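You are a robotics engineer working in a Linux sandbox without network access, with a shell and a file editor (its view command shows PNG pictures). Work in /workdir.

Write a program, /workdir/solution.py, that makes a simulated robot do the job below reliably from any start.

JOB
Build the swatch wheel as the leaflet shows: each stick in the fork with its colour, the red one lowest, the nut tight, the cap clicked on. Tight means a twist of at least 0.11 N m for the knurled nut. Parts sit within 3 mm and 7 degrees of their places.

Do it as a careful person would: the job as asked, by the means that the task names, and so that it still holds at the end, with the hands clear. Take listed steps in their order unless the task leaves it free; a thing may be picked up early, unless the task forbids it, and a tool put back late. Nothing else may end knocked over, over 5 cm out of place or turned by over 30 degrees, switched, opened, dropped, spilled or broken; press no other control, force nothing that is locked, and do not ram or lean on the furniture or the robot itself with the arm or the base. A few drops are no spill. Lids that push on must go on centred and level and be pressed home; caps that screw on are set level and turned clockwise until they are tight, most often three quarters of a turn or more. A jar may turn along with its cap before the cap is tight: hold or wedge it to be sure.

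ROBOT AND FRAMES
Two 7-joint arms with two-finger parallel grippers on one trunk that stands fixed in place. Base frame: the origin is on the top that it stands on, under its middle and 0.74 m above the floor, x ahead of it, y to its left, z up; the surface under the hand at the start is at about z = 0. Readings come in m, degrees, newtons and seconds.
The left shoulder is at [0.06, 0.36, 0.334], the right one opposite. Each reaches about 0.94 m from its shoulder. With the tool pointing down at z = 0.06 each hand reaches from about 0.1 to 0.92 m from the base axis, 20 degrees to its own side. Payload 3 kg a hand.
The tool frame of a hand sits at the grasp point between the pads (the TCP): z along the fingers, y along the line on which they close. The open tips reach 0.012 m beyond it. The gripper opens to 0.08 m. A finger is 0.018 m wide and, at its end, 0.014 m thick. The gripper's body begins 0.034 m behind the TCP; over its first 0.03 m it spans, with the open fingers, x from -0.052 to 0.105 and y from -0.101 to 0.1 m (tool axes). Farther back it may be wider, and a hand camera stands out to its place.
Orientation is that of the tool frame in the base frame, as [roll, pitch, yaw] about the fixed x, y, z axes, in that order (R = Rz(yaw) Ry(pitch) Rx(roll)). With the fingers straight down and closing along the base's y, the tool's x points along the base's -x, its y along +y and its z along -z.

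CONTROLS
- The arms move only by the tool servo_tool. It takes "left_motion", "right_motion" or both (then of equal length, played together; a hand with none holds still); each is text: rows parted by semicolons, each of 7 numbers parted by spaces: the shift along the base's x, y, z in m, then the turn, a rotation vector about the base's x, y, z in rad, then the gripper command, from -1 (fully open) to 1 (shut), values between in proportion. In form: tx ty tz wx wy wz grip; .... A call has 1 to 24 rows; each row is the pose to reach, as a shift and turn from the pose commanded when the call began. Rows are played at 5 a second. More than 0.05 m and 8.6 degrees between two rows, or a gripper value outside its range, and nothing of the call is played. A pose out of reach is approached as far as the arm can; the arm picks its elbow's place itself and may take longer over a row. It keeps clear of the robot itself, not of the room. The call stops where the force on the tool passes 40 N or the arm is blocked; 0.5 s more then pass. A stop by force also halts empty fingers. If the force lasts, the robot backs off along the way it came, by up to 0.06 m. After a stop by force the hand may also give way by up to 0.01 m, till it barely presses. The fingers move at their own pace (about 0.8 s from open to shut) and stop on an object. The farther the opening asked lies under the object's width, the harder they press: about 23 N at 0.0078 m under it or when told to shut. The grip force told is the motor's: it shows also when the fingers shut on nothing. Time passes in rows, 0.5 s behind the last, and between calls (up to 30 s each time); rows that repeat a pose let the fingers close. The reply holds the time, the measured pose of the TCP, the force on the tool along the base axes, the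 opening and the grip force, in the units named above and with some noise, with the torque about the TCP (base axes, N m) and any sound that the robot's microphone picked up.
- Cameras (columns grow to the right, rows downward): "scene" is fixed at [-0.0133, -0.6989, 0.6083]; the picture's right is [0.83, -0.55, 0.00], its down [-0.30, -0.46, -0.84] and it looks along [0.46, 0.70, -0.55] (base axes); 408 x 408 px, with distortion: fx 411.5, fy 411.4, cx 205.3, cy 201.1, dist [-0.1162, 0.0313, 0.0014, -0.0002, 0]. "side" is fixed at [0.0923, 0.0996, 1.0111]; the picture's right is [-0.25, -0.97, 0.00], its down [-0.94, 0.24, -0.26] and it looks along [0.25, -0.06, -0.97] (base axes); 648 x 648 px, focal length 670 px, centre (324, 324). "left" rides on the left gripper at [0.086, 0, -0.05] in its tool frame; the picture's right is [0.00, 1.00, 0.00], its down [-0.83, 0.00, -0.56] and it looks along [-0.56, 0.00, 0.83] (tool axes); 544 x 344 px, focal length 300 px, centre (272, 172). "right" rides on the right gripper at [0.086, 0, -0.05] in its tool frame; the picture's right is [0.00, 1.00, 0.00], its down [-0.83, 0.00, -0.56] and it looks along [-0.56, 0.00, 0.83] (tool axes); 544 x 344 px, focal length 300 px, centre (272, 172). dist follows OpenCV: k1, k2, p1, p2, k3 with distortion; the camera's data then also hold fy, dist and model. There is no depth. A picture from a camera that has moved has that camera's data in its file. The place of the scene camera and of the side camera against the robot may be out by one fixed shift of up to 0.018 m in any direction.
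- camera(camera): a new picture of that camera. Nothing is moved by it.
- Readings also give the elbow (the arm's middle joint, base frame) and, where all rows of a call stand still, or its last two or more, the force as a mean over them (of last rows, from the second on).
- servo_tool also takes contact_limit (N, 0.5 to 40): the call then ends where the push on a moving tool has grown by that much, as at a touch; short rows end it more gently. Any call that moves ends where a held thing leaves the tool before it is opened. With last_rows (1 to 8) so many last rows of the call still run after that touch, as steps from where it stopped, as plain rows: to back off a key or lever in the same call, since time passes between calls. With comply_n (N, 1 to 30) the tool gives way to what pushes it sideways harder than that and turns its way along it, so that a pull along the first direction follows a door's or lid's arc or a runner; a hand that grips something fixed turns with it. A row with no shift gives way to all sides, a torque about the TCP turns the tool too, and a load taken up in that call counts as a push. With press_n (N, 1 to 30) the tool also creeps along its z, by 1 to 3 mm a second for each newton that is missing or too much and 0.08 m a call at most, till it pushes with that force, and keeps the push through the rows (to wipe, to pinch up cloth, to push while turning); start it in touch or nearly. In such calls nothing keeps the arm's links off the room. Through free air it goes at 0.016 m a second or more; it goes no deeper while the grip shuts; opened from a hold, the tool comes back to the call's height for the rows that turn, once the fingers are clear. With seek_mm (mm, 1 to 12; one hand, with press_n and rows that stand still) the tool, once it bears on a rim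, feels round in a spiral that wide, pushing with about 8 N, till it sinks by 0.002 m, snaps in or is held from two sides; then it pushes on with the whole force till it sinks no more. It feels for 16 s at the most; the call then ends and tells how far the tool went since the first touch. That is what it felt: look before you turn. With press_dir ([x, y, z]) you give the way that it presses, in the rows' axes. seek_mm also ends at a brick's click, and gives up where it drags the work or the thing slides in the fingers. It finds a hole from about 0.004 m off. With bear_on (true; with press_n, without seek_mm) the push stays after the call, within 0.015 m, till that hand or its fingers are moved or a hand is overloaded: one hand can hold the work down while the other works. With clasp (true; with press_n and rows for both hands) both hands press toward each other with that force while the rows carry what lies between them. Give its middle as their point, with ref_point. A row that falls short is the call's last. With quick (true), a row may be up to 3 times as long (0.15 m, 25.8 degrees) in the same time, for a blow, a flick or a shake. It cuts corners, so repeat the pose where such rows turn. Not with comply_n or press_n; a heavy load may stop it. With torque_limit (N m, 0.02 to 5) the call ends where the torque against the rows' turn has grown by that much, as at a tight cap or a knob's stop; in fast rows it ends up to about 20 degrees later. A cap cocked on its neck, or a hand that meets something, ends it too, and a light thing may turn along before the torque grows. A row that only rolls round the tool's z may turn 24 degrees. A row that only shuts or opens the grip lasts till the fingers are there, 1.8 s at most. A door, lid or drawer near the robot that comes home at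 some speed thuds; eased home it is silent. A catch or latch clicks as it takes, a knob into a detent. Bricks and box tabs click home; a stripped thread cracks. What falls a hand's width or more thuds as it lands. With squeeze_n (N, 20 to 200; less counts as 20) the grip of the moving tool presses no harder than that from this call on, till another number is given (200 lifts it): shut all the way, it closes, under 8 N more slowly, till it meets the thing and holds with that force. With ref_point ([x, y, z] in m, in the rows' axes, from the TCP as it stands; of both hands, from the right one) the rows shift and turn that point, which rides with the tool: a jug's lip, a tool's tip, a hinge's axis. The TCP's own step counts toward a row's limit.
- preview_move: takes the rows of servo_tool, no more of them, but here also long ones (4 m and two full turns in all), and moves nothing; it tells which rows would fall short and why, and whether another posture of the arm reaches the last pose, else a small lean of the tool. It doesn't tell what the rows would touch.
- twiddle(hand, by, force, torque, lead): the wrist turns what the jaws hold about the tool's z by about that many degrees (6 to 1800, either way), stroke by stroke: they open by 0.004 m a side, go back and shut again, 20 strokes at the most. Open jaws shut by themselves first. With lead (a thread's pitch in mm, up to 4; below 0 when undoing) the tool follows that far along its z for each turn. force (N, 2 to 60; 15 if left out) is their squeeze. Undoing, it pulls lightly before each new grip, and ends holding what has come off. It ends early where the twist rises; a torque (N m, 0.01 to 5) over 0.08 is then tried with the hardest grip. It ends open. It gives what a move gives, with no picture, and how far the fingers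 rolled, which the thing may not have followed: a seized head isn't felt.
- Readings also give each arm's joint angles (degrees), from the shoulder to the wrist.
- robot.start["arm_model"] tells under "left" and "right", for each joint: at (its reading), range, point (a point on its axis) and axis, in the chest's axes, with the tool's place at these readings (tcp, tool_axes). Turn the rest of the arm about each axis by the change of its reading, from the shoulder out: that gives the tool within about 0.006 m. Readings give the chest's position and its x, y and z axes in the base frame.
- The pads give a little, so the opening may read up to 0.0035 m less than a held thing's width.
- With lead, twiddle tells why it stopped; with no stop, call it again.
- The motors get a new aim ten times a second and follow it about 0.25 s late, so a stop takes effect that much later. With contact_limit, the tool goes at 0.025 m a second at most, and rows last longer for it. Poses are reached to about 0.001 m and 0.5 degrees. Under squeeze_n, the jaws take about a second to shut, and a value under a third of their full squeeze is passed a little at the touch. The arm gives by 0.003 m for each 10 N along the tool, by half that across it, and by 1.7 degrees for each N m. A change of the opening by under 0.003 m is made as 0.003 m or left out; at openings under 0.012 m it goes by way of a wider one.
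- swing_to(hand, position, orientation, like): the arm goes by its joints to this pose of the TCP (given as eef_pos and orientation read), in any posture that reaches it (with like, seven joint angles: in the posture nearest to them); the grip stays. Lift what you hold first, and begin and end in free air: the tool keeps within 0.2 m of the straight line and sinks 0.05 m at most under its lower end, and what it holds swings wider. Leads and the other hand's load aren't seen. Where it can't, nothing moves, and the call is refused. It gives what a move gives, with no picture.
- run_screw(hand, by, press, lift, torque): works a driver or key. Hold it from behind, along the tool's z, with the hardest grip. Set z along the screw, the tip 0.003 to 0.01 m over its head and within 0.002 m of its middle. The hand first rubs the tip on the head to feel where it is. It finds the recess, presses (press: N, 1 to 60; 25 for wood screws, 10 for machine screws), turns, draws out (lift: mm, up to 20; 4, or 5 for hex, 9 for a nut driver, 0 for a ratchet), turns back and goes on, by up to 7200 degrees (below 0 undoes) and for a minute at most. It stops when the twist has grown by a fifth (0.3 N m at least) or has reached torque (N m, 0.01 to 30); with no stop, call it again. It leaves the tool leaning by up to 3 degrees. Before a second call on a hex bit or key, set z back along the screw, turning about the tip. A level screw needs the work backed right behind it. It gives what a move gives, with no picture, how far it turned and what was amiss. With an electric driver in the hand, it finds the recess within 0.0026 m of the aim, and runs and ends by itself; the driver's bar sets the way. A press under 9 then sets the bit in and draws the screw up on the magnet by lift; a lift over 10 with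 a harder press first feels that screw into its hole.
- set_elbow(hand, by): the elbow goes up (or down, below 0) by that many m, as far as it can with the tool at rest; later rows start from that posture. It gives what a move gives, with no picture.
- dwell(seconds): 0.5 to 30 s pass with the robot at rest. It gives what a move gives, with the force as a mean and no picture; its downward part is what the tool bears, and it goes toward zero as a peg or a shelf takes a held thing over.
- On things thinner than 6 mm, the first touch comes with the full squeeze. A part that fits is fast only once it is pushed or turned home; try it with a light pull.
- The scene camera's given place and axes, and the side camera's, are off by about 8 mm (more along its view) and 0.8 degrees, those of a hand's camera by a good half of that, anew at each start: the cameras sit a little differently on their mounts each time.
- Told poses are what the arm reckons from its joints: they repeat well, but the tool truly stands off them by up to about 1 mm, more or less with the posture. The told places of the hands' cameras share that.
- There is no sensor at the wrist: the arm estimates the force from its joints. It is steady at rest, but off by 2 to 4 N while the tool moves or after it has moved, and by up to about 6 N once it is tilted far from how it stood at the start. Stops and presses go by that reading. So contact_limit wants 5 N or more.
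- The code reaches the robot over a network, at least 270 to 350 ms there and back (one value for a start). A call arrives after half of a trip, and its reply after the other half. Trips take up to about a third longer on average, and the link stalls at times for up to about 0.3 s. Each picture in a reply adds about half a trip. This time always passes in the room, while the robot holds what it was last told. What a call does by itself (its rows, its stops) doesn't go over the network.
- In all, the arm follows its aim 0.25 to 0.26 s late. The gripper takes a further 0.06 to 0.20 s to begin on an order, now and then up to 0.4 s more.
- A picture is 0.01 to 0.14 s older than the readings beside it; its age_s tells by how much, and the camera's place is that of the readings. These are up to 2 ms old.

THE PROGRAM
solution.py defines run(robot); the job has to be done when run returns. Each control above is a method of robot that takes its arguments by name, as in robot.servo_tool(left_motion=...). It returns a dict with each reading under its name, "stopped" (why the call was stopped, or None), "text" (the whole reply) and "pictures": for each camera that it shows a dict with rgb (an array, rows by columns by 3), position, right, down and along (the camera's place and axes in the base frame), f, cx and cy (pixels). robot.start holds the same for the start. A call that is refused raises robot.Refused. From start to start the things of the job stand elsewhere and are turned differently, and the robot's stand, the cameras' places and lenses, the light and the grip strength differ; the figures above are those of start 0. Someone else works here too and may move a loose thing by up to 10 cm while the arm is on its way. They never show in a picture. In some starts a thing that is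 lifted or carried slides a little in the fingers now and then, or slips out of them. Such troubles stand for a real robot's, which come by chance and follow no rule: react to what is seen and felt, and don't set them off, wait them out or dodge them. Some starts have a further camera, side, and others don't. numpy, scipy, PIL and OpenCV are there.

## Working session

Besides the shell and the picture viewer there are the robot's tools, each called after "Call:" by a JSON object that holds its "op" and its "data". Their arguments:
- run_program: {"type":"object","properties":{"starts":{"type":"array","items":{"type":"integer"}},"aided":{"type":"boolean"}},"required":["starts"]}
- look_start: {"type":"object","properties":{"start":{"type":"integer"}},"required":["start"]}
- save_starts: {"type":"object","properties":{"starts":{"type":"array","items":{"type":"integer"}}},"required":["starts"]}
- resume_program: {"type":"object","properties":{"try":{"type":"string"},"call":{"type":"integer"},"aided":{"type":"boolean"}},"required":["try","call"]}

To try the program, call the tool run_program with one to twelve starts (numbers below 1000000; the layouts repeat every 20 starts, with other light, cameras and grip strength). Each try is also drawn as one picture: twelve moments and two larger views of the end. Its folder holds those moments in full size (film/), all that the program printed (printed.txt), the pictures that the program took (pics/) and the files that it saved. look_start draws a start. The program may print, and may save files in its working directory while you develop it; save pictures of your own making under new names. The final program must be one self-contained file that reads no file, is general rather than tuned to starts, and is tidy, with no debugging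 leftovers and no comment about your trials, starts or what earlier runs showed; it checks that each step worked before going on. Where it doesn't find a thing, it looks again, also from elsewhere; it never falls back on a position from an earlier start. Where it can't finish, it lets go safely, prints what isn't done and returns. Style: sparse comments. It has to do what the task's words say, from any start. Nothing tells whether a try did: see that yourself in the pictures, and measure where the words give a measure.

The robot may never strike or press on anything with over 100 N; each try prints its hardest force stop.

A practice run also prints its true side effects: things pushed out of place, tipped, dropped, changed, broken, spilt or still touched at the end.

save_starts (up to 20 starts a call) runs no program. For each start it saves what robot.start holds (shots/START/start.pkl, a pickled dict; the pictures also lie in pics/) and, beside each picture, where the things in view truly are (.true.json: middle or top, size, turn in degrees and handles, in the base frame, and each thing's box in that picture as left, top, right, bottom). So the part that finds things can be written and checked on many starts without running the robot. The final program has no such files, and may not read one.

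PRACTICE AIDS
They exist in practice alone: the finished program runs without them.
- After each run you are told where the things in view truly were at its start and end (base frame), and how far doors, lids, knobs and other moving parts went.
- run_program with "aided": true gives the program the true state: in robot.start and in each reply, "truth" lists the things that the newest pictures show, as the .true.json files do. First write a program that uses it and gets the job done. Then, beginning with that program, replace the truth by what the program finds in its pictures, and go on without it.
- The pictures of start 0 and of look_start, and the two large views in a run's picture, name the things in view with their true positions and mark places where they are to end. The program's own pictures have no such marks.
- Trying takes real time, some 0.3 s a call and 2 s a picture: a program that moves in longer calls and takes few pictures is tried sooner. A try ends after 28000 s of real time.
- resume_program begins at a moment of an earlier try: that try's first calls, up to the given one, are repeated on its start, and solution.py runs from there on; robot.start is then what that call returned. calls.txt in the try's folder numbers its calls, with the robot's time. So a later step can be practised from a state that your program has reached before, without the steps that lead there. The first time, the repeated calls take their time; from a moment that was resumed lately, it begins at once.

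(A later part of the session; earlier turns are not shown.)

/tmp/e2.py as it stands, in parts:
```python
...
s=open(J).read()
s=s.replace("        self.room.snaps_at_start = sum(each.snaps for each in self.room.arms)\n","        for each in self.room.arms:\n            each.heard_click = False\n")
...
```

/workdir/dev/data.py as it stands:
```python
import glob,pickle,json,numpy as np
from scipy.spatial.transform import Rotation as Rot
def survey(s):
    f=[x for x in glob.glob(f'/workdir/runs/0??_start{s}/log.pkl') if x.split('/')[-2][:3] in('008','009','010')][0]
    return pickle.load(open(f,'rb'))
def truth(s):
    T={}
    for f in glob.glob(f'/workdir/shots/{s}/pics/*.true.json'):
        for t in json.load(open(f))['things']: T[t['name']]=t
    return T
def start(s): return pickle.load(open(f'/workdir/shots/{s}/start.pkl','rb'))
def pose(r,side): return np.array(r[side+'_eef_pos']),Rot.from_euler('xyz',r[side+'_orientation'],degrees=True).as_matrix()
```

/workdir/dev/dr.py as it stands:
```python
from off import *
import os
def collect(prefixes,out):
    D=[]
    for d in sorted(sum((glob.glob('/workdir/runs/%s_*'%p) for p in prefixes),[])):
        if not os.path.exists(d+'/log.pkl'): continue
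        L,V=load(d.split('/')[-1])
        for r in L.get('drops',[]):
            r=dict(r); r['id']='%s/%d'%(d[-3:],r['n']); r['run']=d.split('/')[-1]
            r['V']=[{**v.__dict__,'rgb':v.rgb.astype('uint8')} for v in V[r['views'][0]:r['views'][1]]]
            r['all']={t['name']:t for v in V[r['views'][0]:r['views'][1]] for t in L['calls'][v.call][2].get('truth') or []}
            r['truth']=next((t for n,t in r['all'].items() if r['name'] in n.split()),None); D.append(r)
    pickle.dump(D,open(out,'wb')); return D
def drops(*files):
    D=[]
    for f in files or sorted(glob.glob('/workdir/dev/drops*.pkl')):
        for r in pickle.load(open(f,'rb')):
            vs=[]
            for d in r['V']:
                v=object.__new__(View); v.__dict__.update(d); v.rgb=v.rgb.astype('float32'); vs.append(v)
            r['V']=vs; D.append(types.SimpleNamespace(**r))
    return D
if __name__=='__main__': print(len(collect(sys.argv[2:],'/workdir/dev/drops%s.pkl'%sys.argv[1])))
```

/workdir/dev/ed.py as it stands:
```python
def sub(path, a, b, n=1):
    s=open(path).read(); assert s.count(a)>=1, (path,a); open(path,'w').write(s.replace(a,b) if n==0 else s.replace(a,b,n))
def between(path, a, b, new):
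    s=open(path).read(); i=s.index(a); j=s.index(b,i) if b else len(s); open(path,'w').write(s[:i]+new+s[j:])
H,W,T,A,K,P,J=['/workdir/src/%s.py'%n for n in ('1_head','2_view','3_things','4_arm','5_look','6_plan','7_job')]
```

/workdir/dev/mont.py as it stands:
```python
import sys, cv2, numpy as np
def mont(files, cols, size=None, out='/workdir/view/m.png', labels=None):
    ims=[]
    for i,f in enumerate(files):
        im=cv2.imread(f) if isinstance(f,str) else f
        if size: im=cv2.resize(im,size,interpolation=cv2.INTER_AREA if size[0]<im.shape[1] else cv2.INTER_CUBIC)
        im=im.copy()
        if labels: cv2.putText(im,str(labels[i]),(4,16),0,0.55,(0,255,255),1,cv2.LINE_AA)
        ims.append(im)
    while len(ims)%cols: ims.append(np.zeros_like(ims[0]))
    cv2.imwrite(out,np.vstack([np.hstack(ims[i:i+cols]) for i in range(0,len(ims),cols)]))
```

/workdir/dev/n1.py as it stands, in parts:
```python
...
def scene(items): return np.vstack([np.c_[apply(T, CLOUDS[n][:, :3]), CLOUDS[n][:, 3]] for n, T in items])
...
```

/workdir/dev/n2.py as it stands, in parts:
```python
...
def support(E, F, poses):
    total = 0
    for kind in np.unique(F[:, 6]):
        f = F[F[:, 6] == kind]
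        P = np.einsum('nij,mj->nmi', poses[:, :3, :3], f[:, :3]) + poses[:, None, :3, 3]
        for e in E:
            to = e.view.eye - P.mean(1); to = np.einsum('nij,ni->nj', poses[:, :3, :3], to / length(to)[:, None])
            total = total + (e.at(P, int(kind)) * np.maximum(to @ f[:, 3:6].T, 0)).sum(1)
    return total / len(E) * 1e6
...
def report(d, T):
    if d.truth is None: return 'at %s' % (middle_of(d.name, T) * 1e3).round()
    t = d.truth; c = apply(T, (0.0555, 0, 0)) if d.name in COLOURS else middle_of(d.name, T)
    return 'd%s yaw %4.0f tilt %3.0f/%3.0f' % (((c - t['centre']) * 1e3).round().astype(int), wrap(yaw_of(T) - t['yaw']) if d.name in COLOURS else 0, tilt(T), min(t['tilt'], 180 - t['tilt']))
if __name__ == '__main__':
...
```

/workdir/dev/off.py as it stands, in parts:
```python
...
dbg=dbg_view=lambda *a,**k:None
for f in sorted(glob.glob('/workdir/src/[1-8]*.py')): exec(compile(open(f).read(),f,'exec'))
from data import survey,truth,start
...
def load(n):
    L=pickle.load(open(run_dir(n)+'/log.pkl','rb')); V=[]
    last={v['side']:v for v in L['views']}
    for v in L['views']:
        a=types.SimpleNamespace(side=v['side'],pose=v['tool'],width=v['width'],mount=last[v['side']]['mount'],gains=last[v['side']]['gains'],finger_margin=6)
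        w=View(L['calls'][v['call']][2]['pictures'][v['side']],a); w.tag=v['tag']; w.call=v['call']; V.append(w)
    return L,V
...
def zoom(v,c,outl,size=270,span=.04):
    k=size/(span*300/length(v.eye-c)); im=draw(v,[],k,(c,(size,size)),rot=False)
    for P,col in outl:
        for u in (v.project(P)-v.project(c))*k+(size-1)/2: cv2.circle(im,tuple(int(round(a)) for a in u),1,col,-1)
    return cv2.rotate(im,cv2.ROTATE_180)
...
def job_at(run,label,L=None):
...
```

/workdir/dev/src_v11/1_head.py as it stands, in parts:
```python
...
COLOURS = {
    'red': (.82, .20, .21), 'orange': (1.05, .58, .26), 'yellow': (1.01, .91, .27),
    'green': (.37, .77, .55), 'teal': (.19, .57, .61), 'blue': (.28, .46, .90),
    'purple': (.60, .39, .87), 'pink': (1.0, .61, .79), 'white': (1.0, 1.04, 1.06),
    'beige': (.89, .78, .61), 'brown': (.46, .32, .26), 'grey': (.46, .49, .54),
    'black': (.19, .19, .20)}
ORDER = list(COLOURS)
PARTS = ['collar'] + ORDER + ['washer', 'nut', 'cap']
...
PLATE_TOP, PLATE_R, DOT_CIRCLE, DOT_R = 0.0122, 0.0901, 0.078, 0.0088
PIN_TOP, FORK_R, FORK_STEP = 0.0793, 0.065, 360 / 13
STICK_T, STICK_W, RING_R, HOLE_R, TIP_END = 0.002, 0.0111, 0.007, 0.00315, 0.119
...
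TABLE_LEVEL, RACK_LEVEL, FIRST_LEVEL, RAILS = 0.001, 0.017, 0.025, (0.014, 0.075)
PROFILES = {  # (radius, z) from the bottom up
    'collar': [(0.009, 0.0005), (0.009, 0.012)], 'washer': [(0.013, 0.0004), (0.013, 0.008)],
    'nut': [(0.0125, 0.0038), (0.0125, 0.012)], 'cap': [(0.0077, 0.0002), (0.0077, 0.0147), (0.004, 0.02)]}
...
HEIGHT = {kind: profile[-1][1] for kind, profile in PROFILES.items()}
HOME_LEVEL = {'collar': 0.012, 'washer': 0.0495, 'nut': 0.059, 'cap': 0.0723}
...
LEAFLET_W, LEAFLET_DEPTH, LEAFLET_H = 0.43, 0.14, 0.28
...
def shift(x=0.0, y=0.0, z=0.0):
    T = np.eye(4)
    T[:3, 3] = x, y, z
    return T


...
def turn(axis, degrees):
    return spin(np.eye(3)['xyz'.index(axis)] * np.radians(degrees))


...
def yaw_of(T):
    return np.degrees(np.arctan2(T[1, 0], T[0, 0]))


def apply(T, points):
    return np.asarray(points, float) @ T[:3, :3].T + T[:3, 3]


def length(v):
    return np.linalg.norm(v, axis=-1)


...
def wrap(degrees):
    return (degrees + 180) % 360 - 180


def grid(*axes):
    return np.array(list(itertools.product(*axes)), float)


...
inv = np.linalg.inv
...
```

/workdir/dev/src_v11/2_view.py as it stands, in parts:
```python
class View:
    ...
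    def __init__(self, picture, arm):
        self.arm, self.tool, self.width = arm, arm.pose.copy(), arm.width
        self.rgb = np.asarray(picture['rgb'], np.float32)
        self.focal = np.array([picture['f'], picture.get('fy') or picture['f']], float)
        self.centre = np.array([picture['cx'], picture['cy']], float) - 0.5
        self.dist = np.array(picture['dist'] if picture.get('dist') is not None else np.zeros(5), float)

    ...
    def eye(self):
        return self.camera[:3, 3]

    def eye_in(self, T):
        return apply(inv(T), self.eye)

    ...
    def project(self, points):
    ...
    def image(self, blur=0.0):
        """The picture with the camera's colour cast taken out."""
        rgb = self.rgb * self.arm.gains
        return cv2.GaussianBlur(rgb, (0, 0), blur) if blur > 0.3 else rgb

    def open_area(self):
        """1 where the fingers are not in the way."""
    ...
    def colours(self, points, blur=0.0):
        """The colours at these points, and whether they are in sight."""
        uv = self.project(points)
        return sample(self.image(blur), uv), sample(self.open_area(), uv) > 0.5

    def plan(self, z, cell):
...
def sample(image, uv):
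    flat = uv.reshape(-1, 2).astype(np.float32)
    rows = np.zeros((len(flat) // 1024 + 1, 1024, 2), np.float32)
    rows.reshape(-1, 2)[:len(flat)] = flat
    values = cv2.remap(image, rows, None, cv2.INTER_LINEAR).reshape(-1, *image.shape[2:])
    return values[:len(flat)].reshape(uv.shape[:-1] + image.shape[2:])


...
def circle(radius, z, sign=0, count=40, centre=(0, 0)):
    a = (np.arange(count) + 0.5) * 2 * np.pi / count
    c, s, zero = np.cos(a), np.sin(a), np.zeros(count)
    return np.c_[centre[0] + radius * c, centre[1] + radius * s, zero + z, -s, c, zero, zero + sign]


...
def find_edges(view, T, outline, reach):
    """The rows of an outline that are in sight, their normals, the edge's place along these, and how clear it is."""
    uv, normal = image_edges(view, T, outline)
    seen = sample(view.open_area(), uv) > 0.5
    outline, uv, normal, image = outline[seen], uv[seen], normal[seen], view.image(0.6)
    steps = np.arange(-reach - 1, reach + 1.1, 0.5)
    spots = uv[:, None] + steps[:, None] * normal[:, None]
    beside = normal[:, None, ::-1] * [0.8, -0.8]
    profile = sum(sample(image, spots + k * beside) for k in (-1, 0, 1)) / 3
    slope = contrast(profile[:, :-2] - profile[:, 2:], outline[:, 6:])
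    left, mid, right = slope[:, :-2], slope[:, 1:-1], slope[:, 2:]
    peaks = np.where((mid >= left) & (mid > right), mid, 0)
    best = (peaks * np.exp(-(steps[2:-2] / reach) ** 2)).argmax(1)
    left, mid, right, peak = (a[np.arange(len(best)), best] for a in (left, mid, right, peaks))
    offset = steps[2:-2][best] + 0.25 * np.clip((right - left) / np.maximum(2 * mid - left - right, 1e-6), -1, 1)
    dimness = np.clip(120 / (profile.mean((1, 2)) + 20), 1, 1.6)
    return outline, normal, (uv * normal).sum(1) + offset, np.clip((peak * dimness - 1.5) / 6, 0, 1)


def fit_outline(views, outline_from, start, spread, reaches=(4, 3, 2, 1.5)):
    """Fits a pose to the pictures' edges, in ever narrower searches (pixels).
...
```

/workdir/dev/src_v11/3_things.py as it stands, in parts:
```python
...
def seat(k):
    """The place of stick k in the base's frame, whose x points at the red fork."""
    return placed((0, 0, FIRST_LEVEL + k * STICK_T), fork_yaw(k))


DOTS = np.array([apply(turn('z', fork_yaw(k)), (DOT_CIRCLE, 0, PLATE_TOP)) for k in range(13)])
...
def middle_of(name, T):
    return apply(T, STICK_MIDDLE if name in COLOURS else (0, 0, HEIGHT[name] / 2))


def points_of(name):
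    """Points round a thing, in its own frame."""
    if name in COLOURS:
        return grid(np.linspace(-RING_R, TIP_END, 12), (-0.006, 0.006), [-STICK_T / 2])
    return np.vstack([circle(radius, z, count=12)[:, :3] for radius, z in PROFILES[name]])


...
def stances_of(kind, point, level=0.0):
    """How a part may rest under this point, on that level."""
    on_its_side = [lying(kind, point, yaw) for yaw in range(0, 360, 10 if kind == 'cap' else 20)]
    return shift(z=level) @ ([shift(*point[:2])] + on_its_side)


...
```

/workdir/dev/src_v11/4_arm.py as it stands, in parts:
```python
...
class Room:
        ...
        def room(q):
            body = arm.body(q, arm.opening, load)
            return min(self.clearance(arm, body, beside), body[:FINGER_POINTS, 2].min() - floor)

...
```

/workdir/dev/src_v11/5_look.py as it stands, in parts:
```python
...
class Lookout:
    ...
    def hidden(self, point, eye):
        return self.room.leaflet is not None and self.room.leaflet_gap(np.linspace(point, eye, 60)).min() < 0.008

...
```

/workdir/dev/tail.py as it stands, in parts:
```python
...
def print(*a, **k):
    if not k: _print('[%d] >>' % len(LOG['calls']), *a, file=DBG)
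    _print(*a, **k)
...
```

```bash
cd /workdir/src; mv 7_job.py 8_job.py; mv 6_plan.py 7_plan.py; mv 5_look.py 6_look.py; mv 4_arm.py 5_arm.py
cd ../dev; sed -i "s/^H,W,T,A,K,P,J=.*/H,W,T,S,A,K,P,J=['\/workdir\/src\/%s.py'%n for n in ('1_head','2_view','3_things','4_strays','5_arm','6_look','7_plan','8_job')]/" ed.py
cat > ../src/4_strays.py <<'E'
SHADES = {**COLOURS, 'shaft': (1, 1, 1), 'plate': (.2, .2, .21), 'wood': (.71, .58, .42), 'pin': (.7, .7, .71),
          'collar': (.6, .6, .6), 'washer': (1.02, .72, .86), 'nut': (.78, .61, .31), 'cap': (.22, .36, .31),
          'top': (.67, .78, .89)}
KINDS, WHITE = list(SHADES), np.array([1.23, 1.31, 1.34])  # WHITE: against the top's mean shade


def span(low, high):
    return np.linspace(low, high, round((high - low) / 0.001) + 1)


def disc(radius, levels):
    P = grid(span(-radius, radius), span(-radius, radius), levels)
    return P[length(P[:, :2]) <= radius]


# A cloud has a row for each square mm of a surface: its point, its normal and its kind.
def cloud(points, kind, normal=(0, 0, 0)):
    return np.c_[points, np.zeros_like(points) + normal, np.full(len(points), KINDS.index(kind))]


def stick_cloud(colour):
    rows = []
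    for x, side in grid(span(-RING_R, TIP_END), (-1, 1)):
        half = np.sqrt(max(RING_R ** 2 - x ** 2, (0 < x < 0.09) * STICK_W ** 2 / 4, 0.0072 ** 2 - (0.38 * (x - 0.1)) ** 2))
        face, kind = grid([x], span(-half, half), [side * 0.0008]), colour if x > 0.085 else 'shaft'
        rows += [cloud(face[length(face) > HOLE_R], kind, (0, 0, side)),
                 cloud(grid([x], [side * half], (-0.0005, 0.0005)), kind, (0, side, 0))]
    return np.vstack(rows)


def part_cloud(kind):
    radii, levels = np.transpose(PROFILES[kind])
    wall = np.vstack([circle(np.interp(z, levels, radii), z, count=round(radii[0] * 6283))[:, :3]
                      for z in span(levels[0], levels[-1])])
    return np.vstack([cloud(wall, kind, wall * (1, 1, 0) / radii[0]), cloud(disc(radii[0], levels[:1]), kind, (0, 0, -1)),
                      cloud(disc(radii[-1], levels[-1:]), kind, (0, 0, 1))])


def base_cloud():
    plate = [disc(PLATE_R - 0.001, [PLATE_TOP - 0.0004])] + [circle(PLATE_R, z, count=560)[:, :3] for z in span(0, 0.01)]
    rows = [cloud(np.vstack(plate), 'plate'), cloud(disc(0.0026, span(PLATE_TOP, PIN_TOP)), 'pin')]
    for k, colour in enumerate(ORDER):
        fork = grid(FORK_R + np.array([-0.003, 0, 0.003]), span(-0.009, 0.009), span(PLATE_TOP - seat(k)[2, 3], 0.008))
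        rows += [cloud(apply(seat(k), fork[(fork[:, 2] < -0.001) | (abs(fork[:, 1]) > 0.0064)]), 'plate'),
                 cloud(DOTS[k] + disc(DOT_R, [0]), 'shaft'), cloud(DOTS[k] + disc(DOT_R - 0.001, [0.0002]), colour)]
    return np.vstack(rows)


def rack_cloud():
    rails = [grid(span(x - 0.004, x + 0.004), span(-0.02, 0.02), (-0.008, -0.005, -0.001)) for x in RAILS]
    return cloud(np.vstack(rails + [grid(span(-0.008, 0.095), span(-0.02, 0.02), [-0.011])]), 'wood')


CLOUDS = {'base': base_cloud(), 'rack': rack_cloud(),
          **{name: stick_cloud(name) if name in COLOURS else part_cloud(name) for name in PARTS}}


def render(view, scene):
    """For each pixel, the height and the kind of what is known to be there."""
    u, v = view.project(scene[:, :3]).round().astype(int).T
    code = np.full(view.rgb.shape[:2], KINDS.index('top'), np.float32)
    inside = (u >= 0) & (u < code.shape[1]) & (v >= 0) & (v < code.shape[0])
    np.maximum.at(code, (v[inside], u[inside]), (scene[inside, 2] * 1e4).round() * 32 + scene[inside, 6])
    size = int(0.0012 * view.focal[0] / (view.eye[2] - 0.05) + 2.5) | 1
    code = cv2.morphologyEx(code, cv2.MORPH_CLOSE, np.ones((size, size)))
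    return code // 32 * 1e-4, (code % 32).astype(int)


class Clues:
    """Where a picture looks more like a sought thing than like what is known to be there."""

    def __init__(self, view, name, scene, leaflet):
        def misfit(kind):
            wanted = np.log(np.array(SHADES[kind]) * WHITE * level + 8)
            step = log - wanted.astype(np.float32)
            light, vivid = step.mean(-1), length(wanted - wanted.mean() - np.log(WHITE / WHITE.mean()))
            slack = 0.04 + 0.22 * vivid * (kind != 'top') + 1.2 / (rgb.mean(-1) + 8)
            return (length(step - light[..., None]) / slack) ** 2 + ((light + 0.1) / 0.36) ** 2

        heights, kinds = render(view, scene)
        self.view, view.cover = view, cv2.dilate(heights, np.ones((3, 3)))
        rgb, clear = view.image(0.7), view.open_area()
        leaflet = leaflet[apply(inv(view.camera), leaflet)[:, 2] > 0.02]
        if len(leaflet):
            cv2.fillConvexPoly(clear, cv2.convexHull(view.project(leaflet).astype(np.int32)), 0)
        log, known = np.log(rgb + 8), np.full(kinds.shape, 9, np.float32)
        top = (kinds == KINDS.index('top')) & (clear > 0) & (abs(log[..., 2] - log[..., 0] - 0.33) < 0.12)
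        level = np.median(rgb[top] if top.sum() > 500 else rgb)
        for kind in np.unique(kinds):
            near = cv2.dilate((kinds == kind).astype(np.uint8), np.ones((3, 3))) > 0
            known[near] = np.minimum(known, misfit(KINDS[kind]))[near]
        self.heights, self.pixel, self.maps, self.soft = heights, view.eye[2] / view.focal[0], {}, {}
        too_wide = np.ones([int((0.022 if name in COLOURS else 0.036) / self.pixel)] * 2)
        for kind in np.unique(CLOUDS[name][:, 6]):
            likeness = (np.tanh((known - misfit(KINDS[int(kind)])) / 4) * clear).astype(np.float32)
            self.maps[kind] = likeness - 2 * np.maximum(cv2.morphologyEx(likeness, cv2.MORPH_OPEN, too_wide), 0)

    def at(self, P, kind, blur):
        """From -1 (surely not) to 1 for each point; 0 where it is hidden."""
        if (kind, blur) not in self.soft:
            self.soft[kind, blur] = cv2.GaussianBlur(self.maps[kind], (0, 0), max(0.5, blur / self.pixel))
        uv = self.view.project(P)
        return sample(self.soft[kind, blur], uv) * np.clip((P[..., 2] - sample(self.heights, uv)) / 0.002 + 1, 0, 1)


def support(clues, name, poses, blur=0.0005):
    """For each pose, how many square mm of the thing the pictures bear out, less what they belie."""
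    rows, total = CLOUDS[name][::11], 0
    for kind in np.unique(rows[:, 6]):
        points, normals = rows[rows[:, 6] == kind, :3], rows[rows[:, 6] == kind, 3:6]
        P = points @ poses[:, :3, :3].transpose(0, 2, 1) + poses[:, None, :3, 3]
        for clue in clues:
            back = np.einsum('nij,ni->nj', poses[:, :3, :3], clue.view.eye - P.mean(1))
            total = total + (clue.at(P, kind, blur) * np.maximum(back @ normals.T, 0)).sum(1) / length(back)
    return 11 * total / len(clues)


def poses_from(points, rotations):
    T = np.tile(np.eye(4), (len(points), 1, 1))
    T[:, :3, :3], T[:, :3, 3] = rotations.as_matrix(), points
    return T


def improve(clues, name, poses, stages=((30, 0.004), (12, 0.002), (5, 0.001), (3, 0.0005))):
    """Keeps ever fewer of the best poses and betters them by ever smaller random steps."""
    random, middle = np.random.default_rng(0), shift(*middle_of(name, np.eye(4)))
    levers = (0.006, 0.05, 0.05) if name in COLOURS else (0.008, 0.008, 1)
    for keep, size in stages:
        poses, kept = poses[np.argsort(-support(clues, name, poses, size / 2))], []
        while len(poses) and len(kept) < keep:
            kept.append(poses[0])
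            poses = poses[abs((poses - poses[0])[:, :3] @ np.c_[points_of(name)[::5], np.ones(len(points_of(name)[::5]))].T).max((1, 2)) > 2 * size]
        poses, count = np.array(kept), 240 // len(kept) + 6
        for _ in range(8):
            steps = random.normal(0, size, (len(poses) * count, 6)) * random.integers(2, size=(len(poses) * count, 6))
            steps[::count] = 0
            trials = np.repeat(poses, count, 0) @ middle @ poses_from(steps[:, :3], Rotation.from_rotvec(steps[:, 3:] / levers))
            scores = support(clues, name, trials @ inv(middle), size / 2).reshape(-1, count)
            poses = trials[count * np.arange(len(poses)) + scores.argmax(1)] @ inv(middle)
    return poses[np.argsort(-scores.max(1))]


def guesses(clues, name, places):
    """Poses through those of these places on which the pictures agree."""
    random, count = np.random.default_rng(0), 20000 if name in COLOURS else 1500
    kind, blur = (KINDS.index('shaft'), 0.0015) if name in COLOURS else (KINDS.index(name), 0.004)
    votes = sum(clue.at(places, kind, blur) for clue in clues)
    best = np.argsort(-votes)[:1500]
    weights = np.maximum(votes[best] - 0.3 * votes.max(), 1e-6)
    a, b = places[random.choice(best, (2, count), p=weights / weights.sum())]
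    if name in PROFILES:
        tilts = random.choice([0, 0, 90], count) + random.normal(0, 12, count)
        turns = Rotation.from_euler('ZY', np.c_[random.uniform(0, 360, count), tilts], degrees=True)
        return poses_from(a, turns) @ shift(z=-HEIGHT[name] / 2)
    pairs = np.argsort(abs(length(b - a) - 0.052) > 0.038, kind='stable')[:4000]
    a, way = a[pairs], (b - a)[pairs] + 1e-6
    along, rolls = way / length(way)[:, None], random.uniform(-1.6, 1.6, len(a)) * (random.random(len(a)) < 0.6)
    turns = Rotation.from_euler('ZYX', np.c_[np.arctan2(along[:, 1], along[:, 0]), -np.arcsin(along[:, 2]), rolls])
    return poses_from(a - along * (random.random(len(a)) * (0.09 - length(way)) - 0.005)[:, None], turns)


def settle(views, name, guess):
    """Fits the outline, either way up: (pose, share met)."""
    middle = shift(*middle_of(name, np.eye(4)))
    starts = sorted([guess, guess @ middle @ turn('x', 180) @ inv(middle)], key=lambda T: -T[2, 2])
    if name in COLOURS:
        return fit_outline(views, stick_outline, starts[0], (0.002, 0.001, 0.0015, 15, 1.5, 1), (3, 3, 2, 1.5))
    spread = (0.001, 0.001, 0.0015, 10, 10, 0.1)
    fits = [fit_outline(views, partial(part_outline, name), T, spread, (3, 3, 2, 1.5)) for T in starts[:1 + (name == 'cap')]]
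    return max(fits, key=lambda f: f[1])

E
python3 - <<'E'
from ed import *
sub(W, """        self.dist = np.array(picture['dist']""", """        self.cover = np.full(self.rgb.shape[:2], -1, np.float32)  # how high the known things in each pixel stand
        self.dist = np.array(picture['dist']""")
sub(W, """        return sample(self.image(blur), uv), sample(self.open_area(), uv) > 0.5
""", """        return sample(self.image(blur), uv), self.shows(points, uv)

    def shows(self, points, uv):
        return (sample(self.open_area(), uv) > 0.5) & (points[..., 2] > sample(self.cover, uv) - 0.003)
""")
sub(W, "    seen = sample(view.open_area(), uv) > 0.5\n", "    seen = view.shows(apply(T, outline[:, :3]), uv)\n")
E
sed -i "s/v.rgb=v.rgb.astype('float32'); vs.append(v)/v.rgb=v.rgb.astype('float32'); v.cover=np.full(v.rgb.shape[:2],-1,'float32'); vs.append(v)/; s/'rgb':v.rgb.astype('uint8')}/'rgb':v.rgb.astype('uint8'),'cover':None}/" dr.py
cat > n5.py <<'E'
from dr import *
def items_of(d):
    it = [('base', d.base)] + [('rack', T) for T in d.racks] + list(d.loose.items()) + [(ORDER[k], d.base @ seat(k)) for k in range(d.stack)]
    return it + [(p, d.base @ shift(z=HOME_LEVEL[p])) for p in PROFILES if PARTS.index(p) < PARTS.index(d.name)]
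def scene_of(items): return np.vstack([np.c_[apply(T, CLOUDS[n][:, :3]), CLOUDS[n][:, 3:]] for n, T in items])
def leaf(L): return apply(L, [(t * LEAFLET_DEPTH - 0.006, y, t * LEAFLET_H) for t, y in grid(np.linspace(0, 1, 15), np.linspace(-0.222, 0.222, 15))])
def places_of(base):
    P = np.mgrid[-0.04:0.75:0.003, -0.64:0.64:0.003, 0.001:0.025:0.003].reshape(3, -1).T
    Q = np.mgrid[-0.17:0.17:0.003, -0.17:0.17:0.003, 0.025:0.08:0.003].reshape(3, -1).T + base[:3, 3]
    return np.vstack([P, Q])
def tilt(T): return np.degrees(np.arccos(abs(T[2, 2])))
def report(d, T):
    if d.truth is None: return 'at %s' % (middle_of(d.name, T) * 1e3).round()
    t = d.truth; c = apply(T, (0.0555, 0, 0)) if d.name in COLOURS else middle_of(d.name, T)
    return 'd%s yaw %4.0f tilt %3.0f/%3.0f' % (((c - t['centre']) * 1e3).round().astype(int), wrap(yaw_of(T) - t['yaw']) if d.name in COLOURS else 0, tilt(T), min(t['tilt'], 180 - t['tilt']))
if __name__ == '__main__':
    out = {}; print({k: len(v) for k, v in CLOUDS.items()})
    for d in drops():
        if sys.argv[1:] and d.id not in sys.argv[1:]: continue
        t0 = time.process_time(); c = scene_of(items_of(d)); E = [Clues(v, d.name, c, leaf(d.leaflet)) for v in d.V]
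        poses = improve(E[:4], d.name, guesses(E[:4], d.name, places_of(d.base))); s = support(E[:4], d.name, poses)
        p2 = improve(E, d.name, poses, ((3, 0.001), (1, 0.0004))); T, share = settle(d.V, d.name, p2[0]); out[d.id] = T, share
        print(d.id, '%-7s' % d.name, s.round(), '|', support(E, d.name, np.array([p2[0], T])).round(), report(d, T), '%.2f %.0fs' % (share, time.process_time() - t0))
    if not sys.argv[1:]: pickle.dump(out, open('/tmp/n5.pkl', 'wb'))
E
OMP_NUM_THREADS=1 python3 n5.py
```

```text
{'base': 58065, 'rack': 6478, 'collar': 1247, 'red': 3550, 'orange': 3550, 'yellow': 3550, 'green': 3550, 'teal': 3550, 'blue': 3550, 'purple': 3550, 'pink': 3550, 'white': 3550, 'beige': 3550, 'brown': 3550, 'grey': 3550, 'black': 3550, 'washer': 1784, 'nut': 1679, 'cap': 1229}
300/1 collar  [187. 183. 182.] | [137. 134.] d[0 1 2] yaw    0 tilt  53/  0 0.40 3s
301/1 red     [887. 867.] | [909. 882.] d[ 0  1 -2] yaw   -0 tilt  26/ 26 0.85 4s
301/2 orange  [1042. 1042. 1028.] | [1063. 1048.] d[-1  0  2] yaw   -0 tilt   9/ 10 0.85 4s
301/3 yellow  [1097.  554.] | [1122. 1115.] d[0 0 1] yaw   -0 tilt  12/ 12 0.83 4s
301/4 green   [1030. 1030.  613.] | [1066. 1061.] d[-1 -1 -2] yaw   -0 tilt  13/ 12 0.87 4s
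301/5 teal    [1208. 1151. 1148.] | [1198. 1142.] d[-1 -1 -2] yaw    0 tilt   5/  5 0.87 4s
301/6 blue    [786. 784. 776.] | [818. 809.] d[ 1 -1  1] yaw    0 tilt  36/ 38 0.75 4s
302/1 yellow  [1133. 1132. 1105.] | [1148. 1125.] d[ 0  0 -1] yaw    0 tilt   2/  0 0.91 4s
302/2 yellow  [797. 770.] | [865. 836.] d[ 0 -1 -1] yaw    1 tilt  30/ 30 0.85 4s
302/3 yellow  [610. 610.] | [732. 725.] d[1 0 2] yaw    0 tilt  23/ 25 0.78 4s
302/4 green   [873. 873. 870.] | [955. 949.] d[ 0  0 -1] yaw   -0 tilt  30/ 30 0.82 4s
302/5 teal    [353. 350. 350.] | [364. 356.] d[-44  42   6] yaw   16 tilt  30/ 90 0.81 4s
302/6 blue    [739. 739. 547.] | [885. 875.] d[ 0 -1 -1] yaw    0 tilt   9/  7 0.93 4s
303/1 teal    [327. 283. 283.] | [329. 258.] d[1 0 0] yaw   -0 tilt  85/ 85 0.70 4s
304/1 purple  [1157.] | [1054. 1048.] d[-1  0  2] yaw   -0 tilt   2/  0 0.88 4s
304/2 purple  [735. 731.] | [880. 864.] d[ 0  0 -1] yaw   -0 tilt  18/ 17 0.85 4s
304/3 purple  [1094. 1071. 1070.] | [1136. 1109.] d[-1  0 -1] yaw   -0 tilt   2/  0 0.93 4s
304/4 pink    [951. 950.] | [1025. 1002.] d[-1  0  0] yaw    0 tilt   3/  0 0.91 4s
304/5 white   [611. 611. 609.] | [642. 634.] d[-1  0  2] yaw    0 tilt  13/ 14 0.78 4s
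304/6 beige   [929. 928. 911.] | [1020. 1002.] d[0 0 0] yaw    0 tilt   3/  0 0.86 4s
305/1 white   [402. 390. 307.] | [422. 407.] d[ 0  1 -2] yaw    0 tilt  29/ 22 0.83 4s
305/2 white   [962. 962. 883.] | [1058. 1031.] d[ 0  0 -1] yaw   -0 tilt   2/  0 0.89 4s
305/3 beige   [923. 922. 690.] | [1049. 1037.] d[0 0 0] yaw    0 tilt   4/  0 0.87 4s
305/4 brown   [637. 639. 636.] | [365. 326.] d[-18 212 -37] yaw -119 tilt   5/ 85 0.51 4s
306/1 brown   [426. 423.] | [452. 433.] d[ 0  0 -1] yaw   -0 tilt  15/ 13 0.66 4s
306/2 brown   [614. 595. 594.] | [668. 643.] d[-1  0  1] yaw   -0 tilt  30/ 32 0.64 4s
306/3 brown   [526. 526. 513.] | [617. 585.] d[-2 -1  1] yaw    0 tilt  42/ 44 0.68 4s
307/1 black   [603. 603. 516.] | [699. 677.] d[-1  1  1] yaw    0 tilt  28/ 28 0.83 4s
307/2 black   [304. 270. 261.] | [309. 268.] d[0 1 2] yaw   -0 tilt  15/ 13 0.87 4s
307/3 black   [335. 328. 328.] | [357. 323.] d[ 0  0 -1] yaw    0 tilt  24/ 25 0.77 4s
307/4 washer  [505. 504. 503.] | [502. 492.] d[0 0 0] yaw    0 tilt   7/  8 0.90 3s
307/5 washer  [487. 484. 484.] | [490. 476.] d[0 0 0] yaw    0 tilt   7/  7 0.87 3s
307/6 washer  [372. 365. 365.] | [376. 338.] d[0 0 2] yaw    0 tilt  21/  0 0.63 3s
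308/1 grey    [721. 719. 717.] | [774. 760.] d[-1  0  2] yaw    0 tilt   9/ 10 0.88 4s
308/2 grey    [660. 659. 660.] | [612. 610.] d[-2  1 -1] yaw   -0 tilt  42/ 40 0.62 4s
309/1 washer  [522. 521. 521.] | [520. 514.] d[ 0 -1  0] yaw    0 tilt   1/  0 0.84 3s
309/2 washer  [523. 523. 523.] | [517. 507.] d[0 0 0] yaw    0 tilt   2/  0 0.90 3s
309/3 washer  [499. 498. 497.] | [495. 488.] d[0 0 0] yaw    0 tilt  19/ 13 0.56 3s
310/1 nut     [446. 445. 444.] | [452. 445.] d[-1  0 -1] yaw    0 tilt  10/ 11 0.89 3s
311/1 cap     [210. 210. 208.] | [210. 192.] at [ 527. -163.    7.] 0.95 2s
311/2 cap     [187. 185. 185.] | [188. 154.] at [267.  18.   9.] 0.67 2s
311/3 cap     [273. 274. 271.] | [274. 232.] at [327.  63.  10.] 0.59 2s
```

```bash
cd /workdir/dev; python3 - <<'E'
from ed import *
between(S, "def settle(views", None, '''def settle(views, name, guess):
    """Fits the outline near a guess, which may be upside down or, for a part, turned any way: (pose, share met)."""
    if name in COLOURS:
        guess = guess @ turn('x', 180 * (guess[2, 2] < 0))
        return fit_outline(views, stick_outline, guess, (0.002, 0.001, 0.0015, 15, 1.5, 1), (3, 3, 2, 1.5))
    middle = middle_of(name, guess)
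    starts = [shift(*(middle - middle_of(name, T))) @ T for T in (guess, guess @ turn('x', 180), *stances_of(name, middle))]
    fits = [fit_outline(views, partial(part_outline, name), T, (0.0015, 0.0015, 0.0015, 6, 6, 0.1), (4, 3, 2, 1.5))
            for T in starts]
    scores = support_scores = None
    return max(fits, key=lambda f: f[1])

''')
E
sed -i '/scores = support_scores/d' ../src/4_strays.py
OMP_NUM_THREADS=1 python3 n5.py 300/1 307/4 307/5 307/6 309/1 309/2 309/3 310/1 311/1 311/2 311/3
```

```text
{'base': 58065, 'rack': 6478, 'collar': 1247, 'red': 3550, 'orange': 3550, 'yellow': 3550, 'green': 3550, 'teal': 3550, 'blue': 3550, 'purple': 3550, 'pink': 3550, 'white': 3550, 'beige': 3550, 'brown': 3550, 'grey': 3550, 'black': 3550, 'washer': 1784, 'nut': 1679, 'cap': 1229}
300/1 collar  [187. 183. 182.] | [137.  78.] d[-1  0 -1] yaw    0 tilt   2/  0 0.77 5s
307/4 washer  [505. 504. 503.] | [502. 501.] d[0 0 0] yaw    0 tilt   7/  8 0.90 5s
307/5 washer  [487. 484. 484.] | [490. 477.] d[0 0 0] yaw    0 tilt   7/  7 0.87 5s
307/6 washer  [372. 365. 365.] | [376. 327.] d[ 0  0 -1] yaw    0 tilt   1/  0 0.83 4s
309/1 washer  [522. 521. 521.] | [520. 516.] d[ 0 -1  1] yaw    0 tilt   0/  0 0.87 5s
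309/2 washer  [523. 523. 523.] | [517. 511.] d[0 0 0] yaw    0 tilt   1/  0 0.92 5s
309/3 washer  [499. 498. 497.] | [495. 477.] d[0 0 0] yaw    0 tilt  13/ 13 0.92 5s
310/1 nut     [446. 445. 444.] | [452. 445.] d[0 0 3] yaw    0 tilt  11/ 11 0.90 5s
311/1 cap     [210. 210. 208.] | [210. 191.] at [ 527. -163.    7.] 0.96 4s
311/2 cap     [187. 185. 185.] | [188. 134.] at [267.  19.   8.] 0.95 4s
311/3 cap     [273. 274. 271.] | [274. 213.] at [326.  64.   9.] 0.90 4s
```

```bash
cd /workdir/dev; sed -i "s/^for f in sorted(glob.glob('\/workdir\/src/for f in sorted(glob.glob('\/workdir\/src/" off.py; cat > n6.py <<'E'
from n5 import *
ims=[]
for run in ['062_start%d'%s for s in range(300,312)]:
    L,V=load(run); j=job_at(run,'collar',L); T=j.room.loose['collar']; B=j.room.base
    v0=L['snaps']['collar'][1]; v1=L['snaps']['red'][1] if 'red' in L['snaps'] else None
    line=''
    for v,U in ((V[v0],T),)+(((V[v1-1],B@shift(z=.012)),) if v1 else ()):
        P=apply(U,circle(.006,.012)[:,:3]); rgb,seen=v.colours(P,.7); lv=np.median(v.image())
        W=circle(.009,.006)[:,:3]; W=W[((v.eye_in(U)-W)*W*[1,1,0]).sum(1)>0.002*.3]; side=v.colours(apply(U,W),.7)[0]
        line+=' %s %s |'%(np.median(rgb,0)/lv/WHITE, np.median(side,0)/lv/WHITE)
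        ims.append(zoom(v,middle_of('collar',U),[],200,.06))
    print(run[-3:],line)
mont(ims,8,None,'/workdir/view/a.png')
E
OMP_NUM_THREADS=1 python3 n6.py
```

```text
300  [0.79 0.79 0.8 ] [0.42 0.49 0.57] |
301  [0.91 0.9  0.92] [0.43 0.5  0.58] | [0.91 0.91 0.95] [0.16 0.15 0.17] |
302  [0.7  0.71 0.74] [0.34 0.4  0.47] | [0.97 0.97 1.  ] [0.1  0.09 0.1 ] |
303  [0.91 0.9  0.91] [0.4  0.48 0.56] | [0.93 0.93 0.94] [0.18 0.19 0.21] |
304  [0.75 0.75 0.76] [0.46 0.56 0.66] | [0.94 0.96 0.99] [0.13 0.13 0.16] |
305  [0.76 0.76 0.77] [0.39 0.46 0.54] | [0.87 0.87 0.88] [0.15 0.15 0.17] |
306  [0.69 0.67 0.67] [0.47 0.55 0.63] | [0.9  0.88 0.88] [0.11 0.11 0.13] |
307  [0.66 0.69 0.72] [0.34 0.42 0.49] | [0.95 0.98 1.03] [0.08 0.08 0.09] |
308  [0.55 0.56 0.58] [nan nan nan] | [0.7  0.72 0.76] [0.14 0.14 0.16] |
309  [0.79 0.78 0.79] [0.47 0.56 0.66] | [0.99 0.99 1.01] [0.17 0.16 0.18] |
310  [0.67 0.68 0.69] [0.46 0.56 0.65] | [0.83 0.84 0.86] [0.18 0.17 0.2 ] |
311  [0.73 0.73 0.74] [0.5 0.6 0.7] | [0.87 0.88 0.9 ] [0.16 0.17 0.2 ] |
numpy/_core/fromnumeric.py:3860: RuntimeWarning: Mean of empty slice.
  return _methods._mean(a, axis=axis, dtype=dtype,
numpy/_core/_methods.py:136: RuntimeWarning: invalid value encountered in divide
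  ret = um.true_divide(
```

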